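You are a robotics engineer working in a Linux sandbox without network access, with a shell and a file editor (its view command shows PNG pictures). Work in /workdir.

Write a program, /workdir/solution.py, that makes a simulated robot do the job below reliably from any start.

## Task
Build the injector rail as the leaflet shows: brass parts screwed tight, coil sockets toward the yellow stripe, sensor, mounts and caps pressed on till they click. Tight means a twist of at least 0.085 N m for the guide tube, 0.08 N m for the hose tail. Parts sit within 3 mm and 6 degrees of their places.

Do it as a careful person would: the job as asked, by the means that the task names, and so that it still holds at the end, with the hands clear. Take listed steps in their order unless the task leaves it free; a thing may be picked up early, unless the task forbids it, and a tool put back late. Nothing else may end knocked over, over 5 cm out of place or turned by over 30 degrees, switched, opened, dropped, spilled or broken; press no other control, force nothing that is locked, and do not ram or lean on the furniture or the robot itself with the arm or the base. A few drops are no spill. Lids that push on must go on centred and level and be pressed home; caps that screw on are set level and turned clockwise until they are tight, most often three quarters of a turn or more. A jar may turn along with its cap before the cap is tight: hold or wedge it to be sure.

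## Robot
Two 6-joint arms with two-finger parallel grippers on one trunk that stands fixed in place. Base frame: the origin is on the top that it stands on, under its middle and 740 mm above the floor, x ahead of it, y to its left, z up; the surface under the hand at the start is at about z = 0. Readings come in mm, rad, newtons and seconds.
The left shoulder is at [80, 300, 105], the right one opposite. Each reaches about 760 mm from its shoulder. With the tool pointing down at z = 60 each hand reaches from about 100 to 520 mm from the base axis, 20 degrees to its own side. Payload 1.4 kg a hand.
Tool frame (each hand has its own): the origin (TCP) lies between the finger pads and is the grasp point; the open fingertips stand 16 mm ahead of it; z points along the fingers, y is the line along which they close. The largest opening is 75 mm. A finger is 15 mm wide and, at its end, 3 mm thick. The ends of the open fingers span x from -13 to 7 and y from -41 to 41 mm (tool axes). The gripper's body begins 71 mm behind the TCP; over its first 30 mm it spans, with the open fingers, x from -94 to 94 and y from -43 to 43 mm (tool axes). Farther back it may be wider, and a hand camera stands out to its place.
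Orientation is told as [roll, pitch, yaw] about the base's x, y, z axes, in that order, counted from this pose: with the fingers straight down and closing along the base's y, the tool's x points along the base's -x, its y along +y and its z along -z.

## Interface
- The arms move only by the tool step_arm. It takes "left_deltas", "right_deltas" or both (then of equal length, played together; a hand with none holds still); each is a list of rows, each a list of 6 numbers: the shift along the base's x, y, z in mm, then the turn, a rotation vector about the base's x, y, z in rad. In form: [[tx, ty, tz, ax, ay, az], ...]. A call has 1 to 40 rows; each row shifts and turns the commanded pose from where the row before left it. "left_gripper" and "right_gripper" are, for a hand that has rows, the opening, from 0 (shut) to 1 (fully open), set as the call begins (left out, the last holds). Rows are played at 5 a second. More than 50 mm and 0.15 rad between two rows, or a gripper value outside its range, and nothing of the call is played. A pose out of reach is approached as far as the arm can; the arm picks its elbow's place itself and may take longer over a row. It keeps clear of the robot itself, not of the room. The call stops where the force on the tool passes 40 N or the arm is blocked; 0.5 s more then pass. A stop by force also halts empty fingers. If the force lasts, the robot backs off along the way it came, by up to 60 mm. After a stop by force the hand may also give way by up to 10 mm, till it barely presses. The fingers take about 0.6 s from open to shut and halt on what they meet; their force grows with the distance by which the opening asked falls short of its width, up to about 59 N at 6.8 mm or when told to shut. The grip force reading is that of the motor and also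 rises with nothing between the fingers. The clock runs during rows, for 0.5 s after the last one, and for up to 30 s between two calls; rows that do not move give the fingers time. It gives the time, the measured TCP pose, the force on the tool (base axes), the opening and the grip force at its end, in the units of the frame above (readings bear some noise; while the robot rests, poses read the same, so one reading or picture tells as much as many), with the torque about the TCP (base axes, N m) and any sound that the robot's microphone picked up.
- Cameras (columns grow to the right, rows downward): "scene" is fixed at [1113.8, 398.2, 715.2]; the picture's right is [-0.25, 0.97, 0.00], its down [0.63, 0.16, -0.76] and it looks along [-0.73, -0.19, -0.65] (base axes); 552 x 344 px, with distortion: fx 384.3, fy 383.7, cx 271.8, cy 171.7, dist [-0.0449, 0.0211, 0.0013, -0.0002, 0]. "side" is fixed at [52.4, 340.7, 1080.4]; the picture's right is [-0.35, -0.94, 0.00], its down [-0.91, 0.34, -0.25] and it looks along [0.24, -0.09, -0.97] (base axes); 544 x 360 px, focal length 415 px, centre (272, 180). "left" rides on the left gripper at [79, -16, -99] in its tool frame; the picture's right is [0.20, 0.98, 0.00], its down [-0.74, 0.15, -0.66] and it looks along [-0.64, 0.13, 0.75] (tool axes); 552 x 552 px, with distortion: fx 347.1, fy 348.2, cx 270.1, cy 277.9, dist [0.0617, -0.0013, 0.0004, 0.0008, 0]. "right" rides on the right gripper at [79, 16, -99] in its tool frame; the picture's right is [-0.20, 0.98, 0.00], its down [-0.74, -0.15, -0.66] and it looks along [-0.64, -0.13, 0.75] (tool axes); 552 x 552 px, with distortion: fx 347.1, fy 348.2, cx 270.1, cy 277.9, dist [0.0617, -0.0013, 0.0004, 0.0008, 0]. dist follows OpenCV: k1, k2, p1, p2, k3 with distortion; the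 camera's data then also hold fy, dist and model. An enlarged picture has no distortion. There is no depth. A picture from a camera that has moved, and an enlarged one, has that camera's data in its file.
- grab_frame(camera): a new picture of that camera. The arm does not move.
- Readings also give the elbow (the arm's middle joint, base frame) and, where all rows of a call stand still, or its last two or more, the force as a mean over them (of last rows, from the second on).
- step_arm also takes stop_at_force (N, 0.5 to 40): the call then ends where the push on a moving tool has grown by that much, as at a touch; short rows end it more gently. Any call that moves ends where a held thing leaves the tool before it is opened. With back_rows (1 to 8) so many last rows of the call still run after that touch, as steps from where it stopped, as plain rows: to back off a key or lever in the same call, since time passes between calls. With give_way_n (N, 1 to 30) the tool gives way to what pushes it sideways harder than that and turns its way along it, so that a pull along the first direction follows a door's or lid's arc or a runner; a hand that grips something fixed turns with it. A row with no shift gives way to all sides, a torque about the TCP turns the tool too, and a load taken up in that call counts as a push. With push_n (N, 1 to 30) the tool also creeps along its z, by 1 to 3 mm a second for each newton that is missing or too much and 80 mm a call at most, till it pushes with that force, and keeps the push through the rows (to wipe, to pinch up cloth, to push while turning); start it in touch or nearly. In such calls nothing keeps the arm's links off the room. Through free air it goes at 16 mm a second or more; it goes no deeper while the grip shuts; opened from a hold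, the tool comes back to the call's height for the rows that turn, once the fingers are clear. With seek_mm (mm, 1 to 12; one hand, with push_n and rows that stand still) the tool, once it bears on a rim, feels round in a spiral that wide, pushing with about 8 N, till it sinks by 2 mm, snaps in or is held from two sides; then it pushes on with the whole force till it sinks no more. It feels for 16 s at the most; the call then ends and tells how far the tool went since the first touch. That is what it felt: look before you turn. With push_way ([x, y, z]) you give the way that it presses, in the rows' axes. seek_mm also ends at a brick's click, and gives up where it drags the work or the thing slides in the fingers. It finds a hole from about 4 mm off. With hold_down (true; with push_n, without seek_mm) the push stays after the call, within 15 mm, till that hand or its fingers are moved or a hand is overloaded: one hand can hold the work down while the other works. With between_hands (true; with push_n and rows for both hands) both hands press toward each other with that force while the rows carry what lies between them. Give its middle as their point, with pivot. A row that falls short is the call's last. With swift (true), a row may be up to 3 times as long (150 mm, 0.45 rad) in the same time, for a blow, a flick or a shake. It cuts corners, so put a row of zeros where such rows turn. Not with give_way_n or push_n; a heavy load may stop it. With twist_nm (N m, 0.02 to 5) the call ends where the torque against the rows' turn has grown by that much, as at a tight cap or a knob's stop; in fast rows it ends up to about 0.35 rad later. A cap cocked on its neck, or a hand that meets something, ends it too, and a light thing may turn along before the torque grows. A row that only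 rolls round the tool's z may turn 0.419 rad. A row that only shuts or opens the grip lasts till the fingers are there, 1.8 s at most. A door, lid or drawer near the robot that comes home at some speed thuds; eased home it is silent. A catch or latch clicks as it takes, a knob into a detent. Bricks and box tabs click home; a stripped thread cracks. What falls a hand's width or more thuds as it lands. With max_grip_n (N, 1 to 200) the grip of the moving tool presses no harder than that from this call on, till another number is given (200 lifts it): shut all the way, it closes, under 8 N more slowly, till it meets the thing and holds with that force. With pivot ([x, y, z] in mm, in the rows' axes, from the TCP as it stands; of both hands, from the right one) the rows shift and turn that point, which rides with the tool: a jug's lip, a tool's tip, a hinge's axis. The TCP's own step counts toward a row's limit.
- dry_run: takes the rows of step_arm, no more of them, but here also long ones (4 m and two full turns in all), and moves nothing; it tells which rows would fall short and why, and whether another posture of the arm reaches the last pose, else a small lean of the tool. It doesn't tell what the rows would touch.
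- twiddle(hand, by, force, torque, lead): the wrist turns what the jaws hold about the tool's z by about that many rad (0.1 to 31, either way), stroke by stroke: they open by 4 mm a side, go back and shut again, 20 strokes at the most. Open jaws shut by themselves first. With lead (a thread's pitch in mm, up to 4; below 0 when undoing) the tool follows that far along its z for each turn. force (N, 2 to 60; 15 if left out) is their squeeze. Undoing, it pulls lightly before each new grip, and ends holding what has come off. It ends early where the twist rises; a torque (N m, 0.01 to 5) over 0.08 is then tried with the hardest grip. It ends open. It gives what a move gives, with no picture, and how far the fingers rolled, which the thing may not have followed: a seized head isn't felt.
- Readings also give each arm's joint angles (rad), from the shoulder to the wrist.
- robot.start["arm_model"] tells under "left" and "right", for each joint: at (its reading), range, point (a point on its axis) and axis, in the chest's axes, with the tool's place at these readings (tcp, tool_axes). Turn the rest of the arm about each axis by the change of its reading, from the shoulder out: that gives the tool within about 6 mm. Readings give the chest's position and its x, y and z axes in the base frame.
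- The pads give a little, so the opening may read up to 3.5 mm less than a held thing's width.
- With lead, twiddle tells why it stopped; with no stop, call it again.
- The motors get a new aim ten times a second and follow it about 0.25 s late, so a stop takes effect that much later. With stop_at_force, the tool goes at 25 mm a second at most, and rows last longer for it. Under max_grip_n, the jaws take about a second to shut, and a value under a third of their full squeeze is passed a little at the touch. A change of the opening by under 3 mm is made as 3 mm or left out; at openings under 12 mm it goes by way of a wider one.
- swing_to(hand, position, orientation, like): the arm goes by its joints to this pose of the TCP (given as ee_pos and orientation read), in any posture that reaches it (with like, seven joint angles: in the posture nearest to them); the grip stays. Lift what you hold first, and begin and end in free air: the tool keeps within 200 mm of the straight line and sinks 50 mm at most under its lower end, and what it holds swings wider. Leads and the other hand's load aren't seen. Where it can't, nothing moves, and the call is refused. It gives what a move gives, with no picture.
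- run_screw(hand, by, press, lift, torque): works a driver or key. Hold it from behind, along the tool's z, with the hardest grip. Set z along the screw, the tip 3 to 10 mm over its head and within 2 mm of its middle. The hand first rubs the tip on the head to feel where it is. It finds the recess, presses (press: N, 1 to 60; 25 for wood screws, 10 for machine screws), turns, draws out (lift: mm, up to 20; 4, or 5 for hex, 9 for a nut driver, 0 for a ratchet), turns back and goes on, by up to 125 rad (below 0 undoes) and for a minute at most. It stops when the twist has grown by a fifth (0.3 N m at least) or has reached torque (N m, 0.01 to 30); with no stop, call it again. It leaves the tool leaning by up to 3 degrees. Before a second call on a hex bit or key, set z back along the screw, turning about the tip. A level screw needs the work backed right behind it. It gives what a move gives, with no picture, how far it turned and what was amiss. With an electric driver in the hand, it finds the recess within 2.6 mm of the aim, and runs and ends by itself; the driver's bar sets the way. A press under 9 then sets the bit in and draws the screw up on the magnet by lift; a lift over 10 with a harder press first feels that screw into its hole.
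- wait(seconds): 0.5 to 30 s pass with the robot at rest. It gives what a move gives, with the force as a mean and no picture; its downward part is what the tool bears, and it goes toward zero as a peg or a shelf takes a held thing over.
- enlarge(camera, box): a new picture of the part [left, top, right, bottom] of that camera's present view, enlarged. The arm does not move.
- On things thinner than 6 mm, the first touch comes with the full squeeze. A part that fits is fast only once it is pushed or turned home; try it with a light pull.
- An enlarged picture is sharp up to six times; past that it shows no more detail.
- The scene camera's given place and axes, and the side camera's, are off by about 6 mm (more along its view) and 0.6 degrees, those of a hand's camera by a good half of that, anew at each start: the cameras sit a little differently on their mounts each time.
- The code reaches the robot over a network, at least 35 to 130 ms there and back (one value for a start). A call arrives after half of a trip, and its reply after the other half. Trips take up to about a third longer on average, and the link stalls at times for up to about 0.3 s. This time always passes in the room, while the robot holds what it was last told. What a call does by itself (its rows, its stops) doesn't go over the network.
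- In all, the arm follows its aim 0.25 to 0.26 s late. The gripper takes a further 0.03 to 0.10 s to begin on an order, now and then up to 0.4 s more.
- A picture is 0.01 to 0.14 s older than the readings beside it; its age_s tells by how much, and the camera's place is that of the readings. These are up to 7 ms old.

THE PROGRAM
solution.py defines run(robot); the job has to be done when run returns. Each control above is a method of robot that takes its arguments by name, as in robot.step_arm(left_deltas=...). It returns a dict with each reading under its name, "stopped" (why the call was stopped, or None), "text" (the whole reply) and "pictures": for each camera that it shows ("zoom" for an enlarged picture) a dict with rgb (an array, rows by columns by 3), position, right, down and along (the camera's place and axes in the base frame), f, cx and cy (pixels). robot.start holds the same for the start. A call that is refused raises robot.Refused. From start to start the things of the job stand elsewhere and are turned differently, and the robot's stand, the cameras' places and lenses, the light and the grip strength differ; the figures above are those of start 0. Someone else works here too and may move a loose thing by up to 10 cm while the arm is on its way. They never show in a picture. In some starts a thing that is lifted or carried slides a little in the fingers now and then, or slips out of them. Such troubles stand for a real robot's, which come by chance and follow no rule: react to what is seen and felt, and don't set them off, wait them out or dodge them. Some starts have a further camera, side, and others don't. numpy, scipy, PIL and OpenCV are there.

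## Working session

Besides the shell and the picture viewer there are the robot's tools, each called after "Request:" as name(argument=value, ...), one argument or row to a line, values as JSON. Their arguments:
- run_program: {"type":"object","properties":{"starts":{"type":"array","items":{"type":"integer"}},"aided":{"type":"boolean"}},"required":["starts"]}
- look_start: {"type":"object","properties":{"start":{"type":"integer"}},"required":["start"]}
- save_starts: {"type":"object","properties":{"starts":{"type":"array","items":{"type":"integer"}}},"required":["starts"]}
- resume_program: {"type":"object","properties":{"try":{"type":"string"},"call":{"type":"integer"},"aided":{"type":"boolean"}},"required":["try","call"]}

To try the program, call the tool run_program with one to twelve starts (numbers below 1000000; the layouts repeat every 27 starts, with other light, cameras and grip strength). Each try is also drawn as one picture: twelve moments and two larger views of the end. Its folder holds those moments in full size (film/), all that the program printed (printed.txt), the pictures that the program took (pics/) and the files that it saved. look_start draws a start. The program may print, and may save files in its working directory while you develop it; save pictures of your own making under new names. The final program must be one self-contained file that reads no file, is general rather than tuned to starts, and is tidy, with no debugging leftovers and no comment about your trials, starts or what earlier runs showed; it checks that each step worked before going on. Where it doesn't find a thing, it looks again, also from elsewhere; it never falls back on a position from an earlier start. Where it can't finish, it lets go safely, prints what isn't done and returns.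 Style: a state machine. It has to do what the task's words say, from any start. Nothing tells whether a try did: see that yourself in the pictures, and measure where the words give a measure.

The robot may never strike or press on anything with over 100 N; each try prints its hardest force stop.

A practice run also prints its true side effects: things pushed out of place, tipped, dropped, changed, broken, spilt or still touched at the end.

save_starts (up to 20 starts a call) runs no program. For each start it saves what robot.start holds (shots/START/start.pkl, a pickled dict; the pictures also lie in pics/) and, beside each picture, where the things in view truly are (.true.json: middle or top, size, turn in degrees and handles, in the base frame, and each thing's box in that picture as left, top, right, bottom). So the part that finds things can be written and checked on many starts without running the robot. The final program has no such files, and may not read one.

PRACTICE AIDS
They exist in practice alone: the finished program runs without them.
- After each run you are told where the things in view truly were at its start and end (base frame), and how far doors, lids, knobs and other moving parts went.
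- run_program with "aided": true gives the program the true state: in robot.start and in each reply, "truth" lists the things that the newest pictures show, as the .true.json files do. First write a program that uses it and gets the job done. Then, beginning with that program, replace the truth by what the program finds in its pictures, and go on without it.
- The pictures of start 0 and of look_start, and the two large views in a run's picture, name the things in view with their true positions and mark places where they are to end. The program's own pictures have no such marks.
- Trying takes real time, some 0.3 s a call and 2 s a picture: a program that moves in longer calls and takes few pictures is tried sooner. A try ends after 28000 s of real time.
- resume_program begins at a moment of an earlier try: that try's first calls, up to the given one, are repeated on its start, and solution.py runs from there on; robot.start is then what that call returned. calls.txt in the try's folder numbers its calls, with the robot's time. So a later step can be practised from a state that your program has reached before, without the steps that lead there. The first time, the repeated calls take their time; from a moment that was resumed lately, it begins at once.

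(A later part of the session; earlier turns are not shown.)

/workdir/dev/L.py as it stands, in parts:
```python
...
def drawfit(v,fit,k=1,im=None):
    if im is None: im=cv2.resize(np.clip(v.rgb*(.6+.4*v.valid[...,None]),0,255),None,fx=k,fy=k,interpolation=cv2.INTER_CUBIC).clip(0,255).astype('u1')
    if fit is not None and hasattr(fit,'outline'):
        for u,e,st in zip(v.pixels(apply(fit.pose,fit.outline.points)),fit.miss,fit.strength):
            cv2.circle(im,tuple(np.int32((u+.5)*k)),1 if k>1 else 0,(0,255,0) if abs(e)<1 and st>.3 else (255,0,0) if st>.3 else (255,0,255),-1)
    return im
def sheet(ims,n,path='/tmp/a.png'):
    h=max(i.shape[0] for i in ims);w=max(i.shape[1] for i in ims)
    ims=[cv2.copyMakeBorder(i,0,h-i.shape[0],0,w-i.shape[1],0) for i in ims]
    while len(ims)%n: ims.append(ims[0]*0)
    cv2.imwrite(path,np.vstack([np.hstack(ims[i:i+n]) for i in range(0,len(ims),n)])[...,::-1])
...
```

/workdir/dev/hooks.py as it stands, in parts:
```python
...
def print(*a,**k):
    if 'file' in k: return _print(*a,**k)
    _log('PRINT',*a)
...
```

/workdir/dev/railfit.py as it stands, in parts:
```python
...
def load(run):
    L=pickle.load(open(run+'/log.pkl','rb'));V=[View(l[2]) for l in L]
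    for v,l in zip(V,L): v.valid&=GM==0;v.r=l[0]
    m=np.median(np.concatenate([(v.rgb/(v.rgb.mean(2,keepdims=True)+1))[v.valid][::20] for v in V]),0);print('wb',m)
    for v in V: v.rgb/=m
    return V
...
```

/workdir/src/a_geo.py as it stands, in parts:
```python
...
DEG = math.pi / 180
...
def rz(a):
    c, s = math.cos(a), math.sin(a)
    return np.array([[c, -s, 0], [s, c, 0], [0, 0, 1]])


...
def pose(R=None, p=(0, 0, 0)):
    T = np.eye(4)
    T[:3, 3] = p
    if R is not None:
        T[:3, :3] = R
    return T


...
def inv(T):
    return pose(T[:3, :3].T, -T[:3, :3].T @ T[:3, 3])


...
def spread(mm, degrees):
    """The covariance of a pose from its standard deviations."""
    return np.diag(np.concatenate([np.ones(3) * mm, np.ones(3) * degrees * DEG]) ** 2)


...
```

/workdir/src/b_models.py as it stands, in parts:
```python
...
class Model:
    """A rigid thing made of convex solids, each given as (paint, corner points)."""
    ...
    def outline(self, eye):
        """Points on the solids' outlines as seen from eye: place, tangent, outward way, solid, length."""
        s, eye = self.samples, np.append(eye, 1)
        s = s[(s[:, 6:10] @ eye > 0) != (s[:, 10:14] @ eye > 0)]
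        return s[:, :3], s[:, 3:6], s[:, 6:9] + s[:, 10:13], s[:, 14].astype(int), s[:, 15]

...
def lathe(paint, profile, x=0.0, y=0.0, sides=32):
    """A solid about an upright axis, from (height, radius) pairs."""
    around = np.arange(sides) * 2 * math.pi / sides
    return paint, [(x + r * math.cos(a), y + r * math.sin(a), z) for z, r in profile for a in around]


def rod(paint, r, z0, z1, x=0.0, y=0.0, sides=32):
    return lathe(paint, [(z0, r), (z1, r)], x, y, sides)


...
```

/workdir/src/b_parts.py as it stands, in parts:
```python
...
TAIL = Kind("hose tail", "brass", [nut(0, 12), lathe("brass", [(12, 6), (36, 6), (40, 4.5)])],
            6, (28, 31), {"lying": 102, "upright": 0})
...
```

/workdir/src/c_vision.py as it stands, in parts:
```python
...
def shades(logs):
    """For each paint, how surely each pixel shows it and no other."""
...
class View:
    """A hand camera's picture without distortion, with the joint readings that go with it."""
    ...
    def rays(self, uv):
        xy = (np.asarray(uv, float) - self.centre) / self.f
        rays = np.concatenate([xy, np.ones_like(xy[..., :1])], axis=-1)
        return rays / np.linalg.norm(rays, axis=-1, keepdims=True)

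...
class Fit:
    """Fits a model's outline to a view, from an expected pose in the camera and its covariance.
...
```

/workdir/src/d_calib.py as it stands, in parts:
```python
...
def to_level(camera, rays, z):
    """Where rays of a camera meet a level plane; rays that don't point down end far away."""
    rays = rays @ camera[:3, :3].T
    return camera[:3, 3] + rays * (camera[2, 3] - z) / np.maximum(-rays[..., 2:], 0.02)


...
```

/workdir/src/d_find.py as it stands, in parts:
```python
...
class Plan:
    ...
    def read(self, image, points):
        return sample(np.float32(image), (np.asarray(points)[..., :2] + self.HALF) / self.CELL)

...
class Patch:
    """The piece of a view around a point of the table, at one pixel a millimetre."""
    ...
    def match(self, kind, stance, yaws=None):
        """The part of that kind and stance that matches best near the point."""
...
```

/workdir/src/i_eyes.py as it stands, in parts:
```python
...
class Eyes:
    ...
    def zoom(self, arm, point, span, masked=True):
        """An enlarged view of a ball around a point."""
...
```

```bash
cd /workdir; for s in 10 11 0; do echo == $s; awk '/SCREW/{p=1} /LET_GO/{p=0} p' runs/014_start$s/log.txt | grep "twist\|stroke\|TRUTH" | sed -e "s/step_arm {'push_n': 3, 'twist_nm'://; s/'plunger z[^']*', //; s/TRUTH//; s/  */ /g" | awk '{ $1=""; printf "%s%s", $0, (/tilt/?"\n":"") }' | cut -c1-270 | head -26; done
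```

```text
== 10
 before ['guide tube z[42.0, 90.0] yaw-170.0 tilt0']
 #113 0.2} F [ 4.2 -0.9 6.6] M [ 2. 4. 11.] w 16.4 | stroke 0 turned 3.19 of 3.20 tcp [ 0.5 1.8 -10.2] ax [0.6 0.4] gripF 13.0 ['guide tube z[42.0, 90.0] yaw16.0 tilt0']
 #121 0.2} F [1.5 0.1 4.2] M [ 5. -6. 6.] w 16.4 | stroke 1 turned 3.18 of 3.20 tcp [ 0.5 1. -4.6] ax [ 0.1 -0.1] gripF 12.5 ['guide tube z[41.0, 89.0] yaw-155.0 tilt0']
 #129 0.2} F [ 5.3 -1.6 6.1] M [-5. 17. 8.] w 16.4 | stroke 2 turned 3.19 of 3.20 tcp [ 0.7 0.4 -4.7] ax [ 0.5 -0.1] gripF 10.8 ['guide tube z[41.0, 89.0] yaw26.0 tilt0']
 #137 0.2} F [6.1 0.2 7.2] M [-11. 14. 9.] w 16.4 | stroke 3 turned 3.19 of 3.20 tcp [ 0.7 -0.4 -5.2] ax [ 0.8 -0.1] gripF 10.1 ['guide tube z[40.0, 88.0] yaw-155.0 tilt0']
 #145 0.2} F [ 1.9 -1.4 6.4] M [ 9. -10. 10.] w 16.1 | stroke 4 turned 3.19 of 3.20 tcp [ 0.5 0. -2.2] ax [ 0.4 -0.6] gripF 14.7 ['guide tube z[40.0, 88.0] yaw25.0 tilt0']
 #153 0.2} F [-3.3 -2.5 2.4] M [ 2. -4. 6.] w 16.1 | stroke 5 turned 3.19 of 3.20 tcp [ 0.2 1.7 -1. ] ax [ 0.4 -0.2] gripF 10.1 ['guide tube z[39.0, 87.0] yaw-158.0 tilt0']
 #161 0.2} F [-0.1 -0.3 4.5] M [-4. -6. 5.] w 16.1 | stroke 6 turned 3.19 of 3.20 tcp [ 0.8 0.6 -1.3] ax [ 0.3 -0.2] gripF 10.2 ['guide tube z[39.0, 87.0] yaw21.0 tilt0']
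 #169 0.2} F [ 1.6 -1.1 7.1] M [ 2. -5. 19.] w 16.4 | stroke 7 turned 3.18 of 3.20 tcp [ 0.6 0.6 -1.9] ax [ 0.1 -0.2] gripF 10.4 ['guide tube z[38.0, 86.0] yaw-157.0 tilt0']
 #177 0.2} F [1.4 2.9 5.7] M [-9. 3. 12.] w 16.4 | stroke 8 turned 3.18 of 3.20 tcp [-1.9 9.3 -7.9] ax [-0.1 2.3] gripF 10.9 ['guide tube z[38.0, 86.0] yaw-161.0 tilt0']
 #185 0.2} F [2.3 1.1 2.2] M [ 8. -2. 8.] w 0.0 | stroke 9 turned 3.21 of 3.20 tcp [ -1.7 -27.8 -26.6] ax [10.6 12.4] gripF 36.5 ['guide tube z[38.0, 86.0] yaw-161.0 tilt0']
 #193 0.6} F [2.7 0.2 0.5] M [ 1. -7. 1.] w 0.0 | stroke 10 turned 3.23 of 3.20 tcp [-57.6 4.3 -31.7] ax [13.1 -2.2] gripF 0.0 ['guide tube z[38.0, 86.0] yaw-161.0 tilt0']
 #201 0.6} F [ 0. -0.8 5.4] M [-7. 11. 39.] w 15.7 | stroke 11 turned 3.16 of 3.20 tcp [ 1.4 -2.9 -1.3] ax [ 1.3 -1.3] gripF 51.7 ['guide tube z[38.0, 86.0] yaw-170.0 tilt0']
 before [] #256 0.2} F [4.5 2.2 6.9] M [-20. 17. 7.] w 11.5 | stroke 0 turned 3.19 of 3.20 tcp [-0.1 1.6 -3.4] ax [0.6 0.5] gripF 17.3 [] #263 0.2} F [-1.7 -1.7 3.9] M [ 8. -8. 11.] w 11.5 | stroke 1 turned 3.19 of 3.20 tcp [-0.6 2.1 -2.6] ax [0.2 0.3] gripF 16.6 [] #27
== 11
 before [] #123 0.2} F [-4. -0.4 3.5] M [ 0. 7. 14.] w 16.3 | stroke 0 turned 3.19 of 3.20 tcp [-0.5 1. -6.3] ax [ 0.3 -0. ] gripF 13.2 [] #131 0.2} F [ 1.1 -0.5 6.5] M [1. 4. 6.] w 16.5 | stroke 1 turned 3.18 of 3.20 tcp [-0.3 0.1 -4.2] ax [-0.2 -0.3] gripF 10.8 [] #13
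== 0
 before ['guide tube z[42.0, 90.0] yaw26.0 tilt0']
 #119 0.2} F [-1.7 -1. 6.3] M [-1. 3. 9.] w 16.4 | stroke 0 turned 3.19 of 3.20 tcp [ 0.2 -0.4 -3.6] ax [ 0.3 -0.6] gripF 14.8 ['guide tube z[42.0, 90.0] yaw-157.0 tilt0']
 #127 0.2} F [ 2. -2.2 6.1] M [ 9. -1. 8.] w 16.4 | stroke 1 turned 3.19 of 3.20 tcp [ 0.1 -0.8 -12.2] ax [-0.4 -0.5] gripF 8.7 ['guide tube z[41.0, 89.0] yaw41.0 tilt0']
 #135 0.2} F [-2.8 2.6 3.4] M [-8. 7. -8.] w 16.4 | stroke 2 turned 3.19 of 3.20 tcp [-0.9 -1.7 -5.1] ax [-0.1 -0.6] gripF 12.1 ['guide tube z[41.0, 89.0] yaw-137.0 tilt0']
 #143 0.2} F [-1.2 0.2 5.6] M [2. 9. 1.] w 16.4 | stroke 3 turned 3.19 of 3.20 tcp [-0.8 -1.5 -3.8] ax [-0.1 -0.8] gripF 11.8 ['guide tube z[40.0, 88.0] yaw43.0 tilt0']
 #151 0.2} F [-1.6 0.7 4.2] M [ 1. -2. 12.] w 16.4 | stroke 4 turned 3.19 of 3.20 tcp [-1.2 -2.4 -3.8] ax [-0.3 -1. ] gripF 11.5 ['guide tube z[40.0, 88.0] yaw-137.0 tilt0']
 #159 0.2} F [ 2.4 -6.9 6.8] M [17. 15. 10.] w 16.4 | stroke 5 turned 3.19 of 3.20 tcp [-0.8 -1.9 -2.1] ax [-0.2 -0.9] gripF 16.3 ['guide tube z[39.0, 87.0] yaw42.0 tilt0']
 #167 0.2} F [ 1.1 -2.8 7.5] M [7. 8. 5.] w 16.4 | stroke 6 turned 3.19 of 3.20 tcp [-0.5 -1.2 -1.9] ax [ 0. -1.] gripF 12.3 ['guide tube z[39.0, 87.0] yaw-138.0 tilt0']
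 #175 0.2} F [-2.8 1.6 3.9] M [ 5. 8. 10.] w 16.4 | stroke 7 turned 3.18 of 3.20 tcp [-0.9 -1.6 -3. ] ax [ 0. -0.7] gripF 16.3 ['guide tube z[38.0, 86.0] yaw43.0 tilt0']
 #183 0.2} F [-0.4 -1.9 6.7] M [ 2. -2. 11.] w 16.4 | stroke 8 turned 3.19 of 3.20 tcp [ -0.2 -0.8 -14.3] ax [-0.2 -0.7] gripF 12.7 ['guide tube z[38.0, 86.0] yaw33.0 tilt0']
 #191 0.2} F [-3.4 2.2 2.6] M [-3. -8. 20.] w 16.4 | stroke 9 turned 3.17 of 3.20 tcp [ 0.7 1.2 -9.4] ax [ 0. -0.6] gripF 29.6 ['guide tube z[38.0, 86.0] yaw27.0 tilt0']
 #199 0.6} F [ 3.7 -3.5 6.3] M [ 6. 23. 17.] w 16.4 | stroke 10 turned 3.17 of 3.20 tcp [ 0.2 0.1 -9.3] ax [ 0.3 -0.4] gripF 29.4 ['guide tube z[38.0, 86.0] yaw27.0 tilt0']
 #207 0.6} F [ 0. -0.8 7. ] M [ 3. 23. 30.] w 16.0 | stroke 11 turned 3.16 of 3.20 tcp [-0.3 -0.4 -4.2] ax [ 0.2 -0.7] gripF 59.1 ['guide tube z[38.0, 86.0] yaw27.0 tilt0']
 before [] #289 0.2} F [ 3.1 -2.4 5.9] M [-9. 17. 4.] w 11.3 | stroke 0 turned 3.19 of 3.20 tcp [ 0. -0.9 -2.4] ax [ 0.7 -0.3] gripF 18.3 [] #297 0.2} F [ 0.7 -0.6 7.4] M [-8. 18. 6.] w 11.3 | stroke 1 turned 3.19 of 3.20 tcp [ 0.1 -1.2 -3.6] ax [ 0.4 -0.1] gripF 15.1 [
```

```bash
cd /workdir && for s in 10 11 0; do echo == $s; awk '/SCREW/{n++} n==2' runs/014_start$s/log.txt | awk '/twist/{m=$0; sub(/.*M \[/,"",m); sub(/\].*/,"",m); split(m,a," ")} /stroke/{k=$3; g=$NF; t=$0; sub(/.*tcp/,"",t); sub(/ax.*/,"",t)} /seated/{z=$0; sub(/.*tail p/,"",z); sub(/ax.*yaw/,"yaw",z); print k, "Mz",a[3],"g",g,t,z}' | tr -s ' ' | paste - - ; done; awk '/SCREW/{n++} n==1' runs/014_start0/log.txt | grep "seated\|opened\|back" | sed 's/guide tube//' | cut -c7-80 | tr -s ' '| paste - - - | head -14
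```

```text
== 10
 Mz g [-0.2 0.1 6.8] yaw 32 sup 0.80	0 Mz 7. g 17.3 [-0.1 1.6 -3.4] [-0.1 -0.5 5. ] yaw 36 sup 0.81
1 Mz 11. g 16.6 [-0.6 2.1 -2.6] [-0.3 -0.3 5.1] yaw 34 sup 0.89	2 Mz 11. g 13.1 [-0.2 1.5 -1.3] [-0.1 -0.4 3.8] yaw 30 sup 0.90
3 Mz 4. g 12.4 [ 0.6 0.8 -1. ] [-0. -0.5 3.2] yaw 29 sup 0.82	4 Mz 14. g 10.3 [ 0.3 0.9 -2.8] [-0.3 -0.2 3.7] yaw 25 sup 0.93
5 Mz 11. g 18.6 [ 1.1 0.1 -0.6] [-0.3 -0.2 2.8] yaw 23 sup 0.85	6 Mz 10. g 14.4 [ 0.8 0.1 -2.1] [-0.4 -0.2 2.8] yaw 24 sup 0.86
7 Mz 12. g 13.5 [-0.1 1.4 -2.7] [-0.2 -0.3 2. ] yaw -11 sup 0.88	8 Mz 11. g 13.1 [ 2.9 -2.9 -3.8] [-0.1 -0.3 1.7] yaw 40 sup 0.93
9 Mz 20. g 29.7 [ 1.3 -0.3 -3.9] [-0.1 -0.2 1.6] yaw 32 sup 0.86	10 Mz 26. g 29.9 [ 0.5 0.5 -4. ] [-0.1 -0.5 1.6] yaw 31 sup 0.88
11 Mz 34. g 50.5 [ 1.1 0.3 -3.8] [-0.2 -0.2 1.8] yaw 31 sup 0.79	11 Mz 34. g 50.5 [ 1.1 0.3 -3.8] [0.1 0.2 2.7] yaw 33 sup 0.92
== 11
 Mz g [ 0.4 -0.1 5.8] yaw 20 sup 0.95	0 Mz 10. g 14.5 [-1.1 1.5 -4.4] [ 0.2 -0.3 5. ] yaw 27 sup 0.98
1 Mz 4. g 17.7 [-0.7 1. -2.1] [ 0.2 -0.3 4.1] yaw 30 sup 0.98	2 Mz 5. g 17.6 [-0.7 0.6 -2.2] [ 0.3 -0.3 3.9] yaw 30 sup 0.97
3 Mz 12. g 20.8 [-0.8 1.6 -1.3] [ 0.1 -0.2 3.9] yaw 29 sup 0.98	4 Mz 11. g 12.3 [-0.7 0.6 -4. ] [ 0.2 -0.3 3.1] yaw 33 sup 0.97
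5 Mz 11. g 17.3 [-0.9 2.1 -1.9] [ 0.2 -0.3 2.8] yaw 32 sup 0.96	6 Mz 12. g 14.1 [-0.3 -0. -2.9] [ 0.2 -0.1 2.4] yaw 30 sup 0.97
7 Mz 15. g 13.8 [-0.5 -0.2 -2.3] [ 0.3 -0.1 2. ] yaw 38 sup 0.98	8 Mz 13. g 13.7 [ 1.1 -4.7 -2.5] [ 0.4 -0.1 1.9] yaw 31 sup 0.96
9 Mz 18. g 32.1 [ 0. -1.6 -3.1] [ 0.3 -0.2 1.6] yaw 22 sup 0.95	10 Mz 21. g 31.4 [-0.3 -0.6 -2.9] [0.2 0.1 2.2] yaw 22 sup 0.92
11 Mz 25. g 52.9 [-0.7 0.8 -2.8] [0.2 0. 2.2] yaw 21 sup 0.97	11 Mz 25. g 52.9 [-0.7 0.8 -2.8] [0.2 0.5 3.2] yaw 22 sup 0.94
== 0
 Mz g [ 0.3 -0.1 6.6] yaw 16 sup 0.92	0 Mz 4. g 18.3 [ 0. -0.9 -2.4] [ 0.2 -0.2 5.3] yaw 29 sup 0.92
1 Mz 6. g 15.1 [ 0.1 -1.2 -3.6] [ 0.3 -0.3 4.4] yaw 39 sup 0.94	2 Mz 9. g 19.7 [ 0.1 -0.9 -2.5] [ 0.3 -0. 4.7] yaw 34 sup 0.88
3 Mz 12. g 15.3 [ 0.3 0.2 -1.9] [ 0.4 -0.3 3.6] yaw 32 sup 0.94	4 Mz 6. g 21.6 [ 0.1 -0.8 -2.6] [ 0.3 -0.2 3.1] yaw 30 sup 0.94
5 Mz 11. g 23.5 [ 0.1 -0.6 -2.6] [ 0.4 -0.1 3. ] yaw 30 sup 0.92	6 Mz 14. g 15.3 [ 0.3 -0.6 -3.6] [ 0.3 -0.1 2.3] yaw 30 sup 0.95
7 Mz 16. g 20.5 [ 0.3 -0.1 -2. ] [0.3 0.1 2.2] yaw 33 sup 0.91	8 Mz 14. g 13.8 [ 0.1 -0.6 -10.6] [ 0.1 -0.1 1.5] yaw 29 sup 0.87
9 Mz 20. g 28.7 [ 0.2 -0.1 -0.5] [0.2 0.1 2.2] yaw 16 sup 0.91	10 Mz 17. g 26.8 [ 0.4 0.8 -8.7] [0.2 0. 2.2] yaw 15 sup 0.94
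11 Mz 27. g 58.3 [ 0.3 -0. -5.9] [ 0.2 -0.2 1.6] yaw 14 sup 0.88	11 Mz 27. g 58.3 [ 0.3 -0. -5.9] [0.2 0.1 3.7] yaw 14 sup 0.95
 opened [-0.5 0.3 39.8]	 seated p[ 0.1 -0.5 5.1] ax[ 0.1 0.2 57.3] yaw 30 sup 0.98	 opened [-1.3 1.1 -7.8]
 back [-0.1 0.4 -8.8]	 seated p[ 0.3 -0.1 5.2] ax[ 0.6 0.5 57.3] yaw 27 sup 0.98	 opened [ -1.1 0.1 -15.8]
 back [-0.5 1. -8.3]	 seated p[ 0.2 -0.6 3.8] ax[ 0.3 -0. 57.3] yaw 45 sup 0.97	 opened [ 0.4 -1.7 -8.3]
 back [ 1. 0.9 -9.3]	 seated p[ 0.3 -0.1 3.9] ax[ 0.4 0.2 57.3] yaw -13 sup 0.98	 opened [-0. -1.2 -4.1]
 back [ 0.1 1.4 -10. ]	 seated p[ 0.5 -0. 4. ] ax[ 0.6 0.7 57.3] yaw -12 sup 0.99	 opened [-1.6 -0.9 -8.6]
 back [ 1.4 1.4 -8.6]	 seated p[ 0.4 -0.3 3.1] ax[ 0.6 0.3 57.3] yaw -13 sup 0.96	 opened [-0.8 -1.6 -5. ]
 back [-0.2 1.6 -9.2]	 seated p[ 0.3 -0.4 2.2] ax[ 0.6 0.2 57.3] yaw 45 sup 0.98	 opened [-0.7 -1. -5.6]
 back [ 0.6 0.8 -9.3]	 seated p[ 0.3 -0.4 1.5] ax[ 0.5 0. 57.3] yaw 46 sup 0.99	 opened [-1.2 -0.9 -7.6]
 back [ 0.6 0.7 -8.8]	 seated p[ 0.3 -0.2 1.4] ax[ 0.6 0.3 57.3] yaw 47 sup 0.97	 opened [ -0.5 -0.4 -21.8]
 back [-0.7 -0.9 -9. ]	 seated p[ 0.3 -0. 1.6] ax[ 0.6 0.3 57.3] yaw 37 sup 0.97	 opened [ 0.8 0.4 -9.7]
 back [-0.3 -1.3 -7.9]	 seated p[ 0.2 -0.4 0.6] ax[ 0.3 -0.3 57.3] yaw 30 sup 0.99	 opened [ 0.9 0.2 -13.4]
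 back [-1.7 0.1 -8.5]	 seated p[ 0.2 -0.4 0.8] ax[ 0.5 -0.3 57.3] yaw 29 sup 0.97	 opened [-0.3 -0.6 -6.4]
 back [ -0. -0.4 -10.2]	 seated p[ 0.3 -0.3 1. ] ax[ 0.5 0.1 57.3] yaw 32 sup 1.00	 seated p[ 0.3 -0.3 1.5] ax[ 0.4 0.3 57.3] yaw 30 sup 0.99
```

```bash
cd /workdir && python3 - <<'E'
import cv2,glob,numpy as np
F=[]
for s in (10,11,0):
    G=sorted(glob.glob(f'runs/014_start{s}/shot_*'))
    i=[k for k,g in enumerate(G) if 'held' in g][-1]
    F+=G[i-3:i+2]
cv2.imwrite('/tmp/a.png',np.vstack([np.hstack([cv2.imread(f) for f in F[k:k+5]]) for k in (0,5,10)]))
E
```

```text
(no output)
```

View /tmp/a.png

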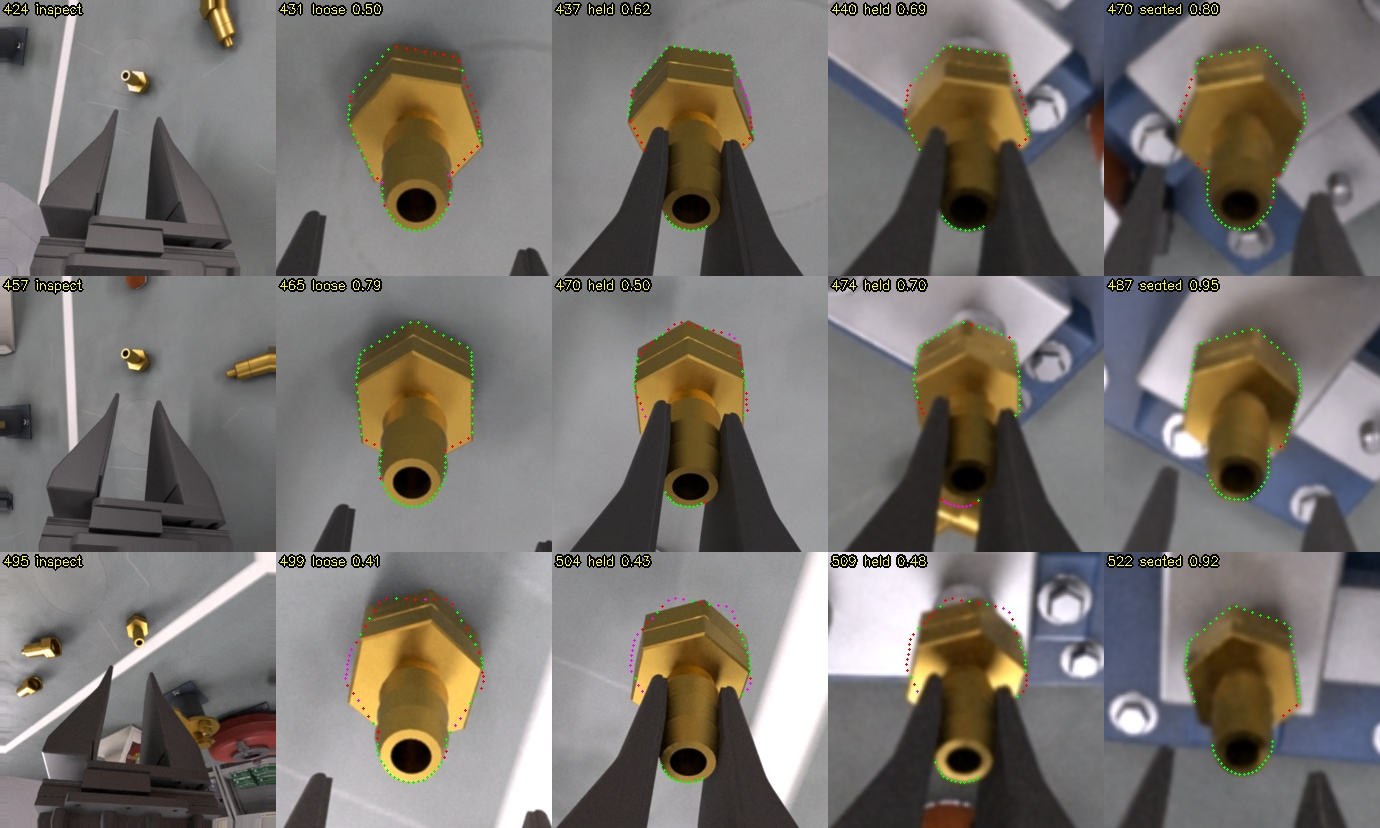

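```bash
cd /workdir && cat dev/dims3.py; ls runs/014_start11/pics | tr '\n' ' ' | sed 's/[0-9]*_[a-z]*.json//g' | cut -c1-1500; python3 -c "
import json,glob
print(json.load(open(sorted(glob.glob('runs/014_start11/pics/*zoom.json'))[0])))"
```

```text
exec(open('/workdir/dev/L.py').read())
def mk(d):
    v=View.__new__(View);v.__dict__.update(d);return v
VZ=[mk(d) for d in pickle.load(open('/tmp/vz.pkl','rb'))]
ims=[]
def circ(x,y,z,r): return [(x+r*math.cos(a),y+r*math.sin(a),z) for a in np.linspace(0,6.28,24)]
for v in VZ:
    if v.tag[2]!='R' or v.tag[0]==0: continue
    F=mk(v.full);T=inv(v.camera)@v.rail;A=adjoint(inv(T))
    f=Fit(F,RAIL,T,A@spread(np.ones(3)*3,np.ones(3)*1)@A.T,8)
    im=np.clip(v.rgb*.8,0,255).astype('u1').copy()
    pts=[]
    for y in SEAT_YS: pts+=circ(SEAT_X,y,44.9,6.5)+circ(SEAT_X,y,36.8,8.5)
    pts+=circ(SEAT_X,104,44.8,4.3)+circ(SEAT_X,104,36.8,8)+circ(SEAT_X,-104,49.6,4.3)+circ(SEAT_X,-104,49.6,10.3)+circ(-30,104,24.6,3)+circ(-30,104,33,2)
    for u in v.pixels(apply(f.pose,pts)): cv2.circle(im,tuple(np.int32(u+.5)),1,(255,0,0),-1)
    for u in v.pixels(apply(f.pose,Outline(v,RAIL,f.pose).points)): cv2.circle(im,tuple(np.int32(u+.5)),1,(0,255,0),-1)
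    ims.append(label(im[66:-66,66:-66],'%s %.2f'%(v.tag,f.support)))
sheet(ims,4)
 000_left.png  000_right.png  000_scene.png  000_side.png  006_left.png  009_left.png  011_left.png  013_left.png  016_left.png  018_left.png  020_left.png  023_left.png  025_left.png  028_left.png  031_left.png  034_left.png  036_left.png  038_left.png  041_left.png  044_left.png  046_left.png  049_left.png  052_zoom.png  061_zoom.png  064_left.png  069_left.png  075_left.png  078_left.png  080_zoom.png  086_zoom.png  097_left.png  100_zoom.png  106_zoom.png  118_left.png  121_zoom.png  128_zoom.png  132_left.png  144_left.png  152_left.png  161_left.png  171_left.png  180_left.png  188_left.png  197_left.png  206_left.png  215_left.png  224_left.png  233_left.png  242_left.png  251_left.png  254_left.png  256_left.png  259_zoom.png  269_zoom.png  279_left.png  281_zoom.png  287_zoom.png  290_left.png  299_left.png  306_left.png  314_left.png  323_left.png  331_left.png  340_left.png  349_left.png  357_left.png  366_left.png  374_left.png  383_left.png  391_left.png  400_left.png  403_left.png 
{'position': [122.0, 152.4, 164.5], 'right': [-0.1553, 0.9867, -0.0475], 'down': [0.7067, 0.1446, 0.6926], 'along': [0.6903, 0.074, -0.7198], 'f': 982.5, 'cx': 270.8, 'cy': 494.9, 'age_s': 0.026}
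```

```bash
cd /workdir && cat > dev/dims4.py <<'E'
exec(open('/workdir/dev/L.py').read())
ims=[]
for s in (11,10,0):
    F=sorted(glob.glob(f'runs/014_start{s}/pics/*zoom.png'))[-4:]
    for f in F[:2]: ims.append(cv2.imread(f)[...,::-1][:,:][60:-60,60:-60])
sheet([np.ascontiguousarray(i) for i in ims],3)
E
python3 dev/dims4.py
```

```text
(no output)
```

View /tmp/a.png

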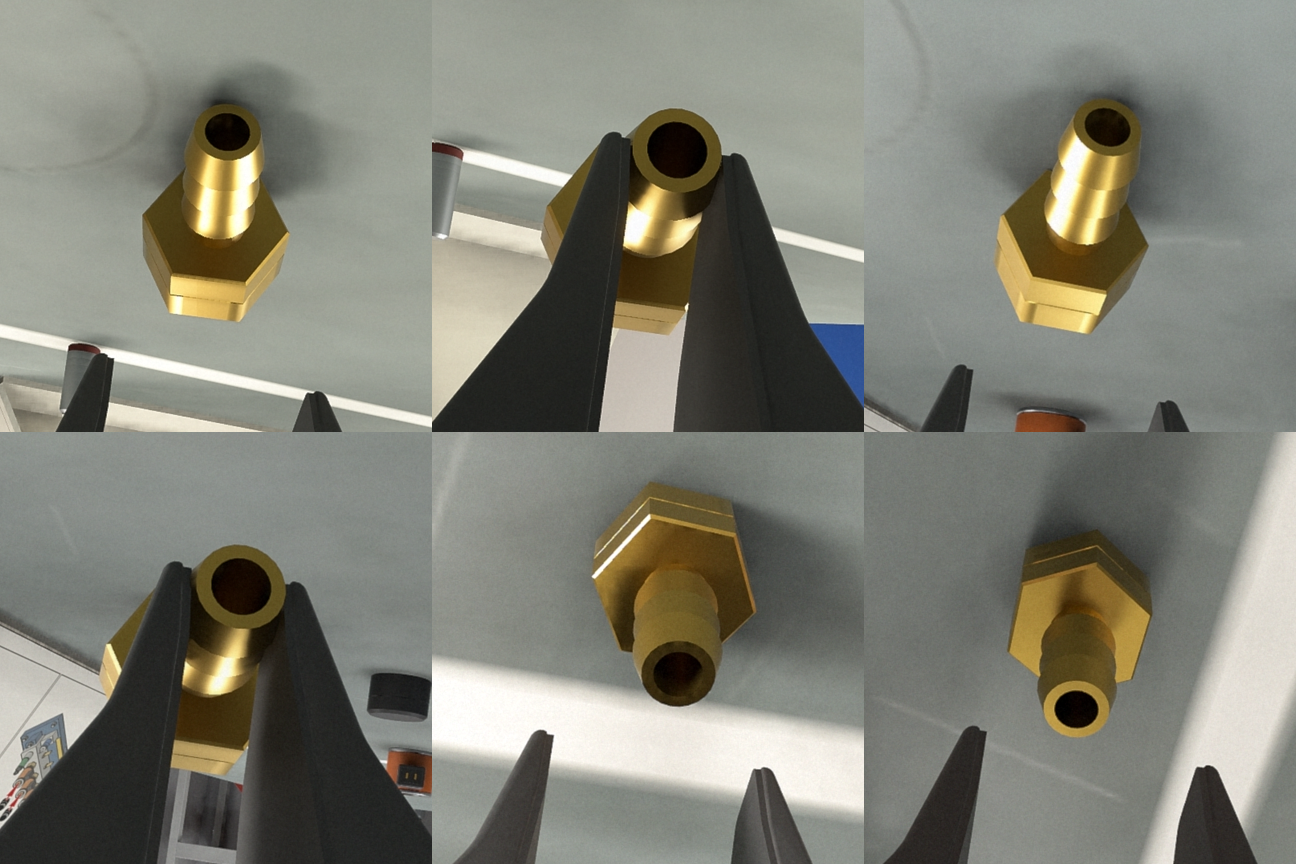

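```bash
cd /workdir && cat > dev/dims4.py <<'E'
exec(open('/workdir/dev/L.py').read())
def zview(f):
    d=json.load(open(f[:-3]+'json'));d['rgb']=cv2.imread(f)[...,::-1].copy()
    t=np.median(d['rgb'].reshape(-1,3),0).astype(float)
    v=View(d,'left',None,0,t);u,_,w=np.linalg.svd(np.array([d['right'],d['down'],d['along']]).T);v.camera=pose(u@w,d['position']);return v
D=[]
for s in (11,10,0):
    F=sorted(glob.glob(f'runs/014_start{s}/pics/*zoom.png'))[-4:]
    for f in (F[0],F[2]):
        v=zview(f);m=shades(v.logs)['brass']>.5;n,lab,st,ce=cv2.connectedComponentsWithStats(np.uint8(m));c=ce[1+st[1:,4].argmax()]
        p=to_level(v.camera,v.rays(c),12)-[0,0,12];best=None
        for stance in TAIL.stances:
            part=Patch(v,p,16).match(TAIL,stance,np.arange(0,360 if stance=='lying' else 60,10)*DEG)
            T=inv(v.camera)@part.pose
            for k in range(2): fit=Fit(v,TAIL.model,T,spread(5,4),20);T=fit.pose
            if best is None or fit.support>best[0].support: best=(fit,stance)
        D.append((v,best[0].pose));print(f[-22:],best[1],'%.2f'%best[0].support)
def model(h,R,r,tip,c): 
    pa,pts=rod('brass',R,0,h,sides=6)
    return Model([(pa,np.array(pts)@rz(30*DEG).T),lathe('brass',[(h,5.2),(22,r),(40-c,r),(40,tip)])])
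def cost(x):
    M=model(*x);c=0
    for v,T in D:
        f=Fit(v,M,T,spread(3,3),5);c+=(f.outline.weight*np.where(f.strength>.3,np.minimum(f.miss**2,6),6)).sum()/f.outline.weight.sum()
    return c/len(D)
x=np.array([12,13.3,6,4.5,4.]);c=cost(x)
for step in (1,.5,.25):
    for it in range(2):
        for i in (0,2,3,4):
            for sg in (1,-1):
                y=x.copy();y[i]+=sg*step*(1,0,.4,.4,2)[i];d=cost(y)
                if d<c: x,c=y,d;break
    print(x,c)
M=model(*x);sheet([drawfit(v,Fit(v,M,T,spread(3,3),5))[90:-90,90:-90] for v,T in D],3)
E
OMP_NUM_THREADS=1 python3 dev/dims4.py
```

```text
rt11/pics/259_zoom.png lying 0.43
rt11/pics/281_zoom.png upright 0.81
rt10/pics/248_zoom.png lying 0.63
rt10/pics/270_zoom.png upright 0.59
art0/pics/298_zoom.png upright 0.71
art0/pics/306_zoom.png upright 0.72
[14.  13.3  6.4  4.9  8. ] 0.9926672047262678
[14.5 13.3  6.4  5.1  7. ] 0.9103685153694747
[14.25 13.3   6.4   5.    7.  ] 0.895439419558948
```

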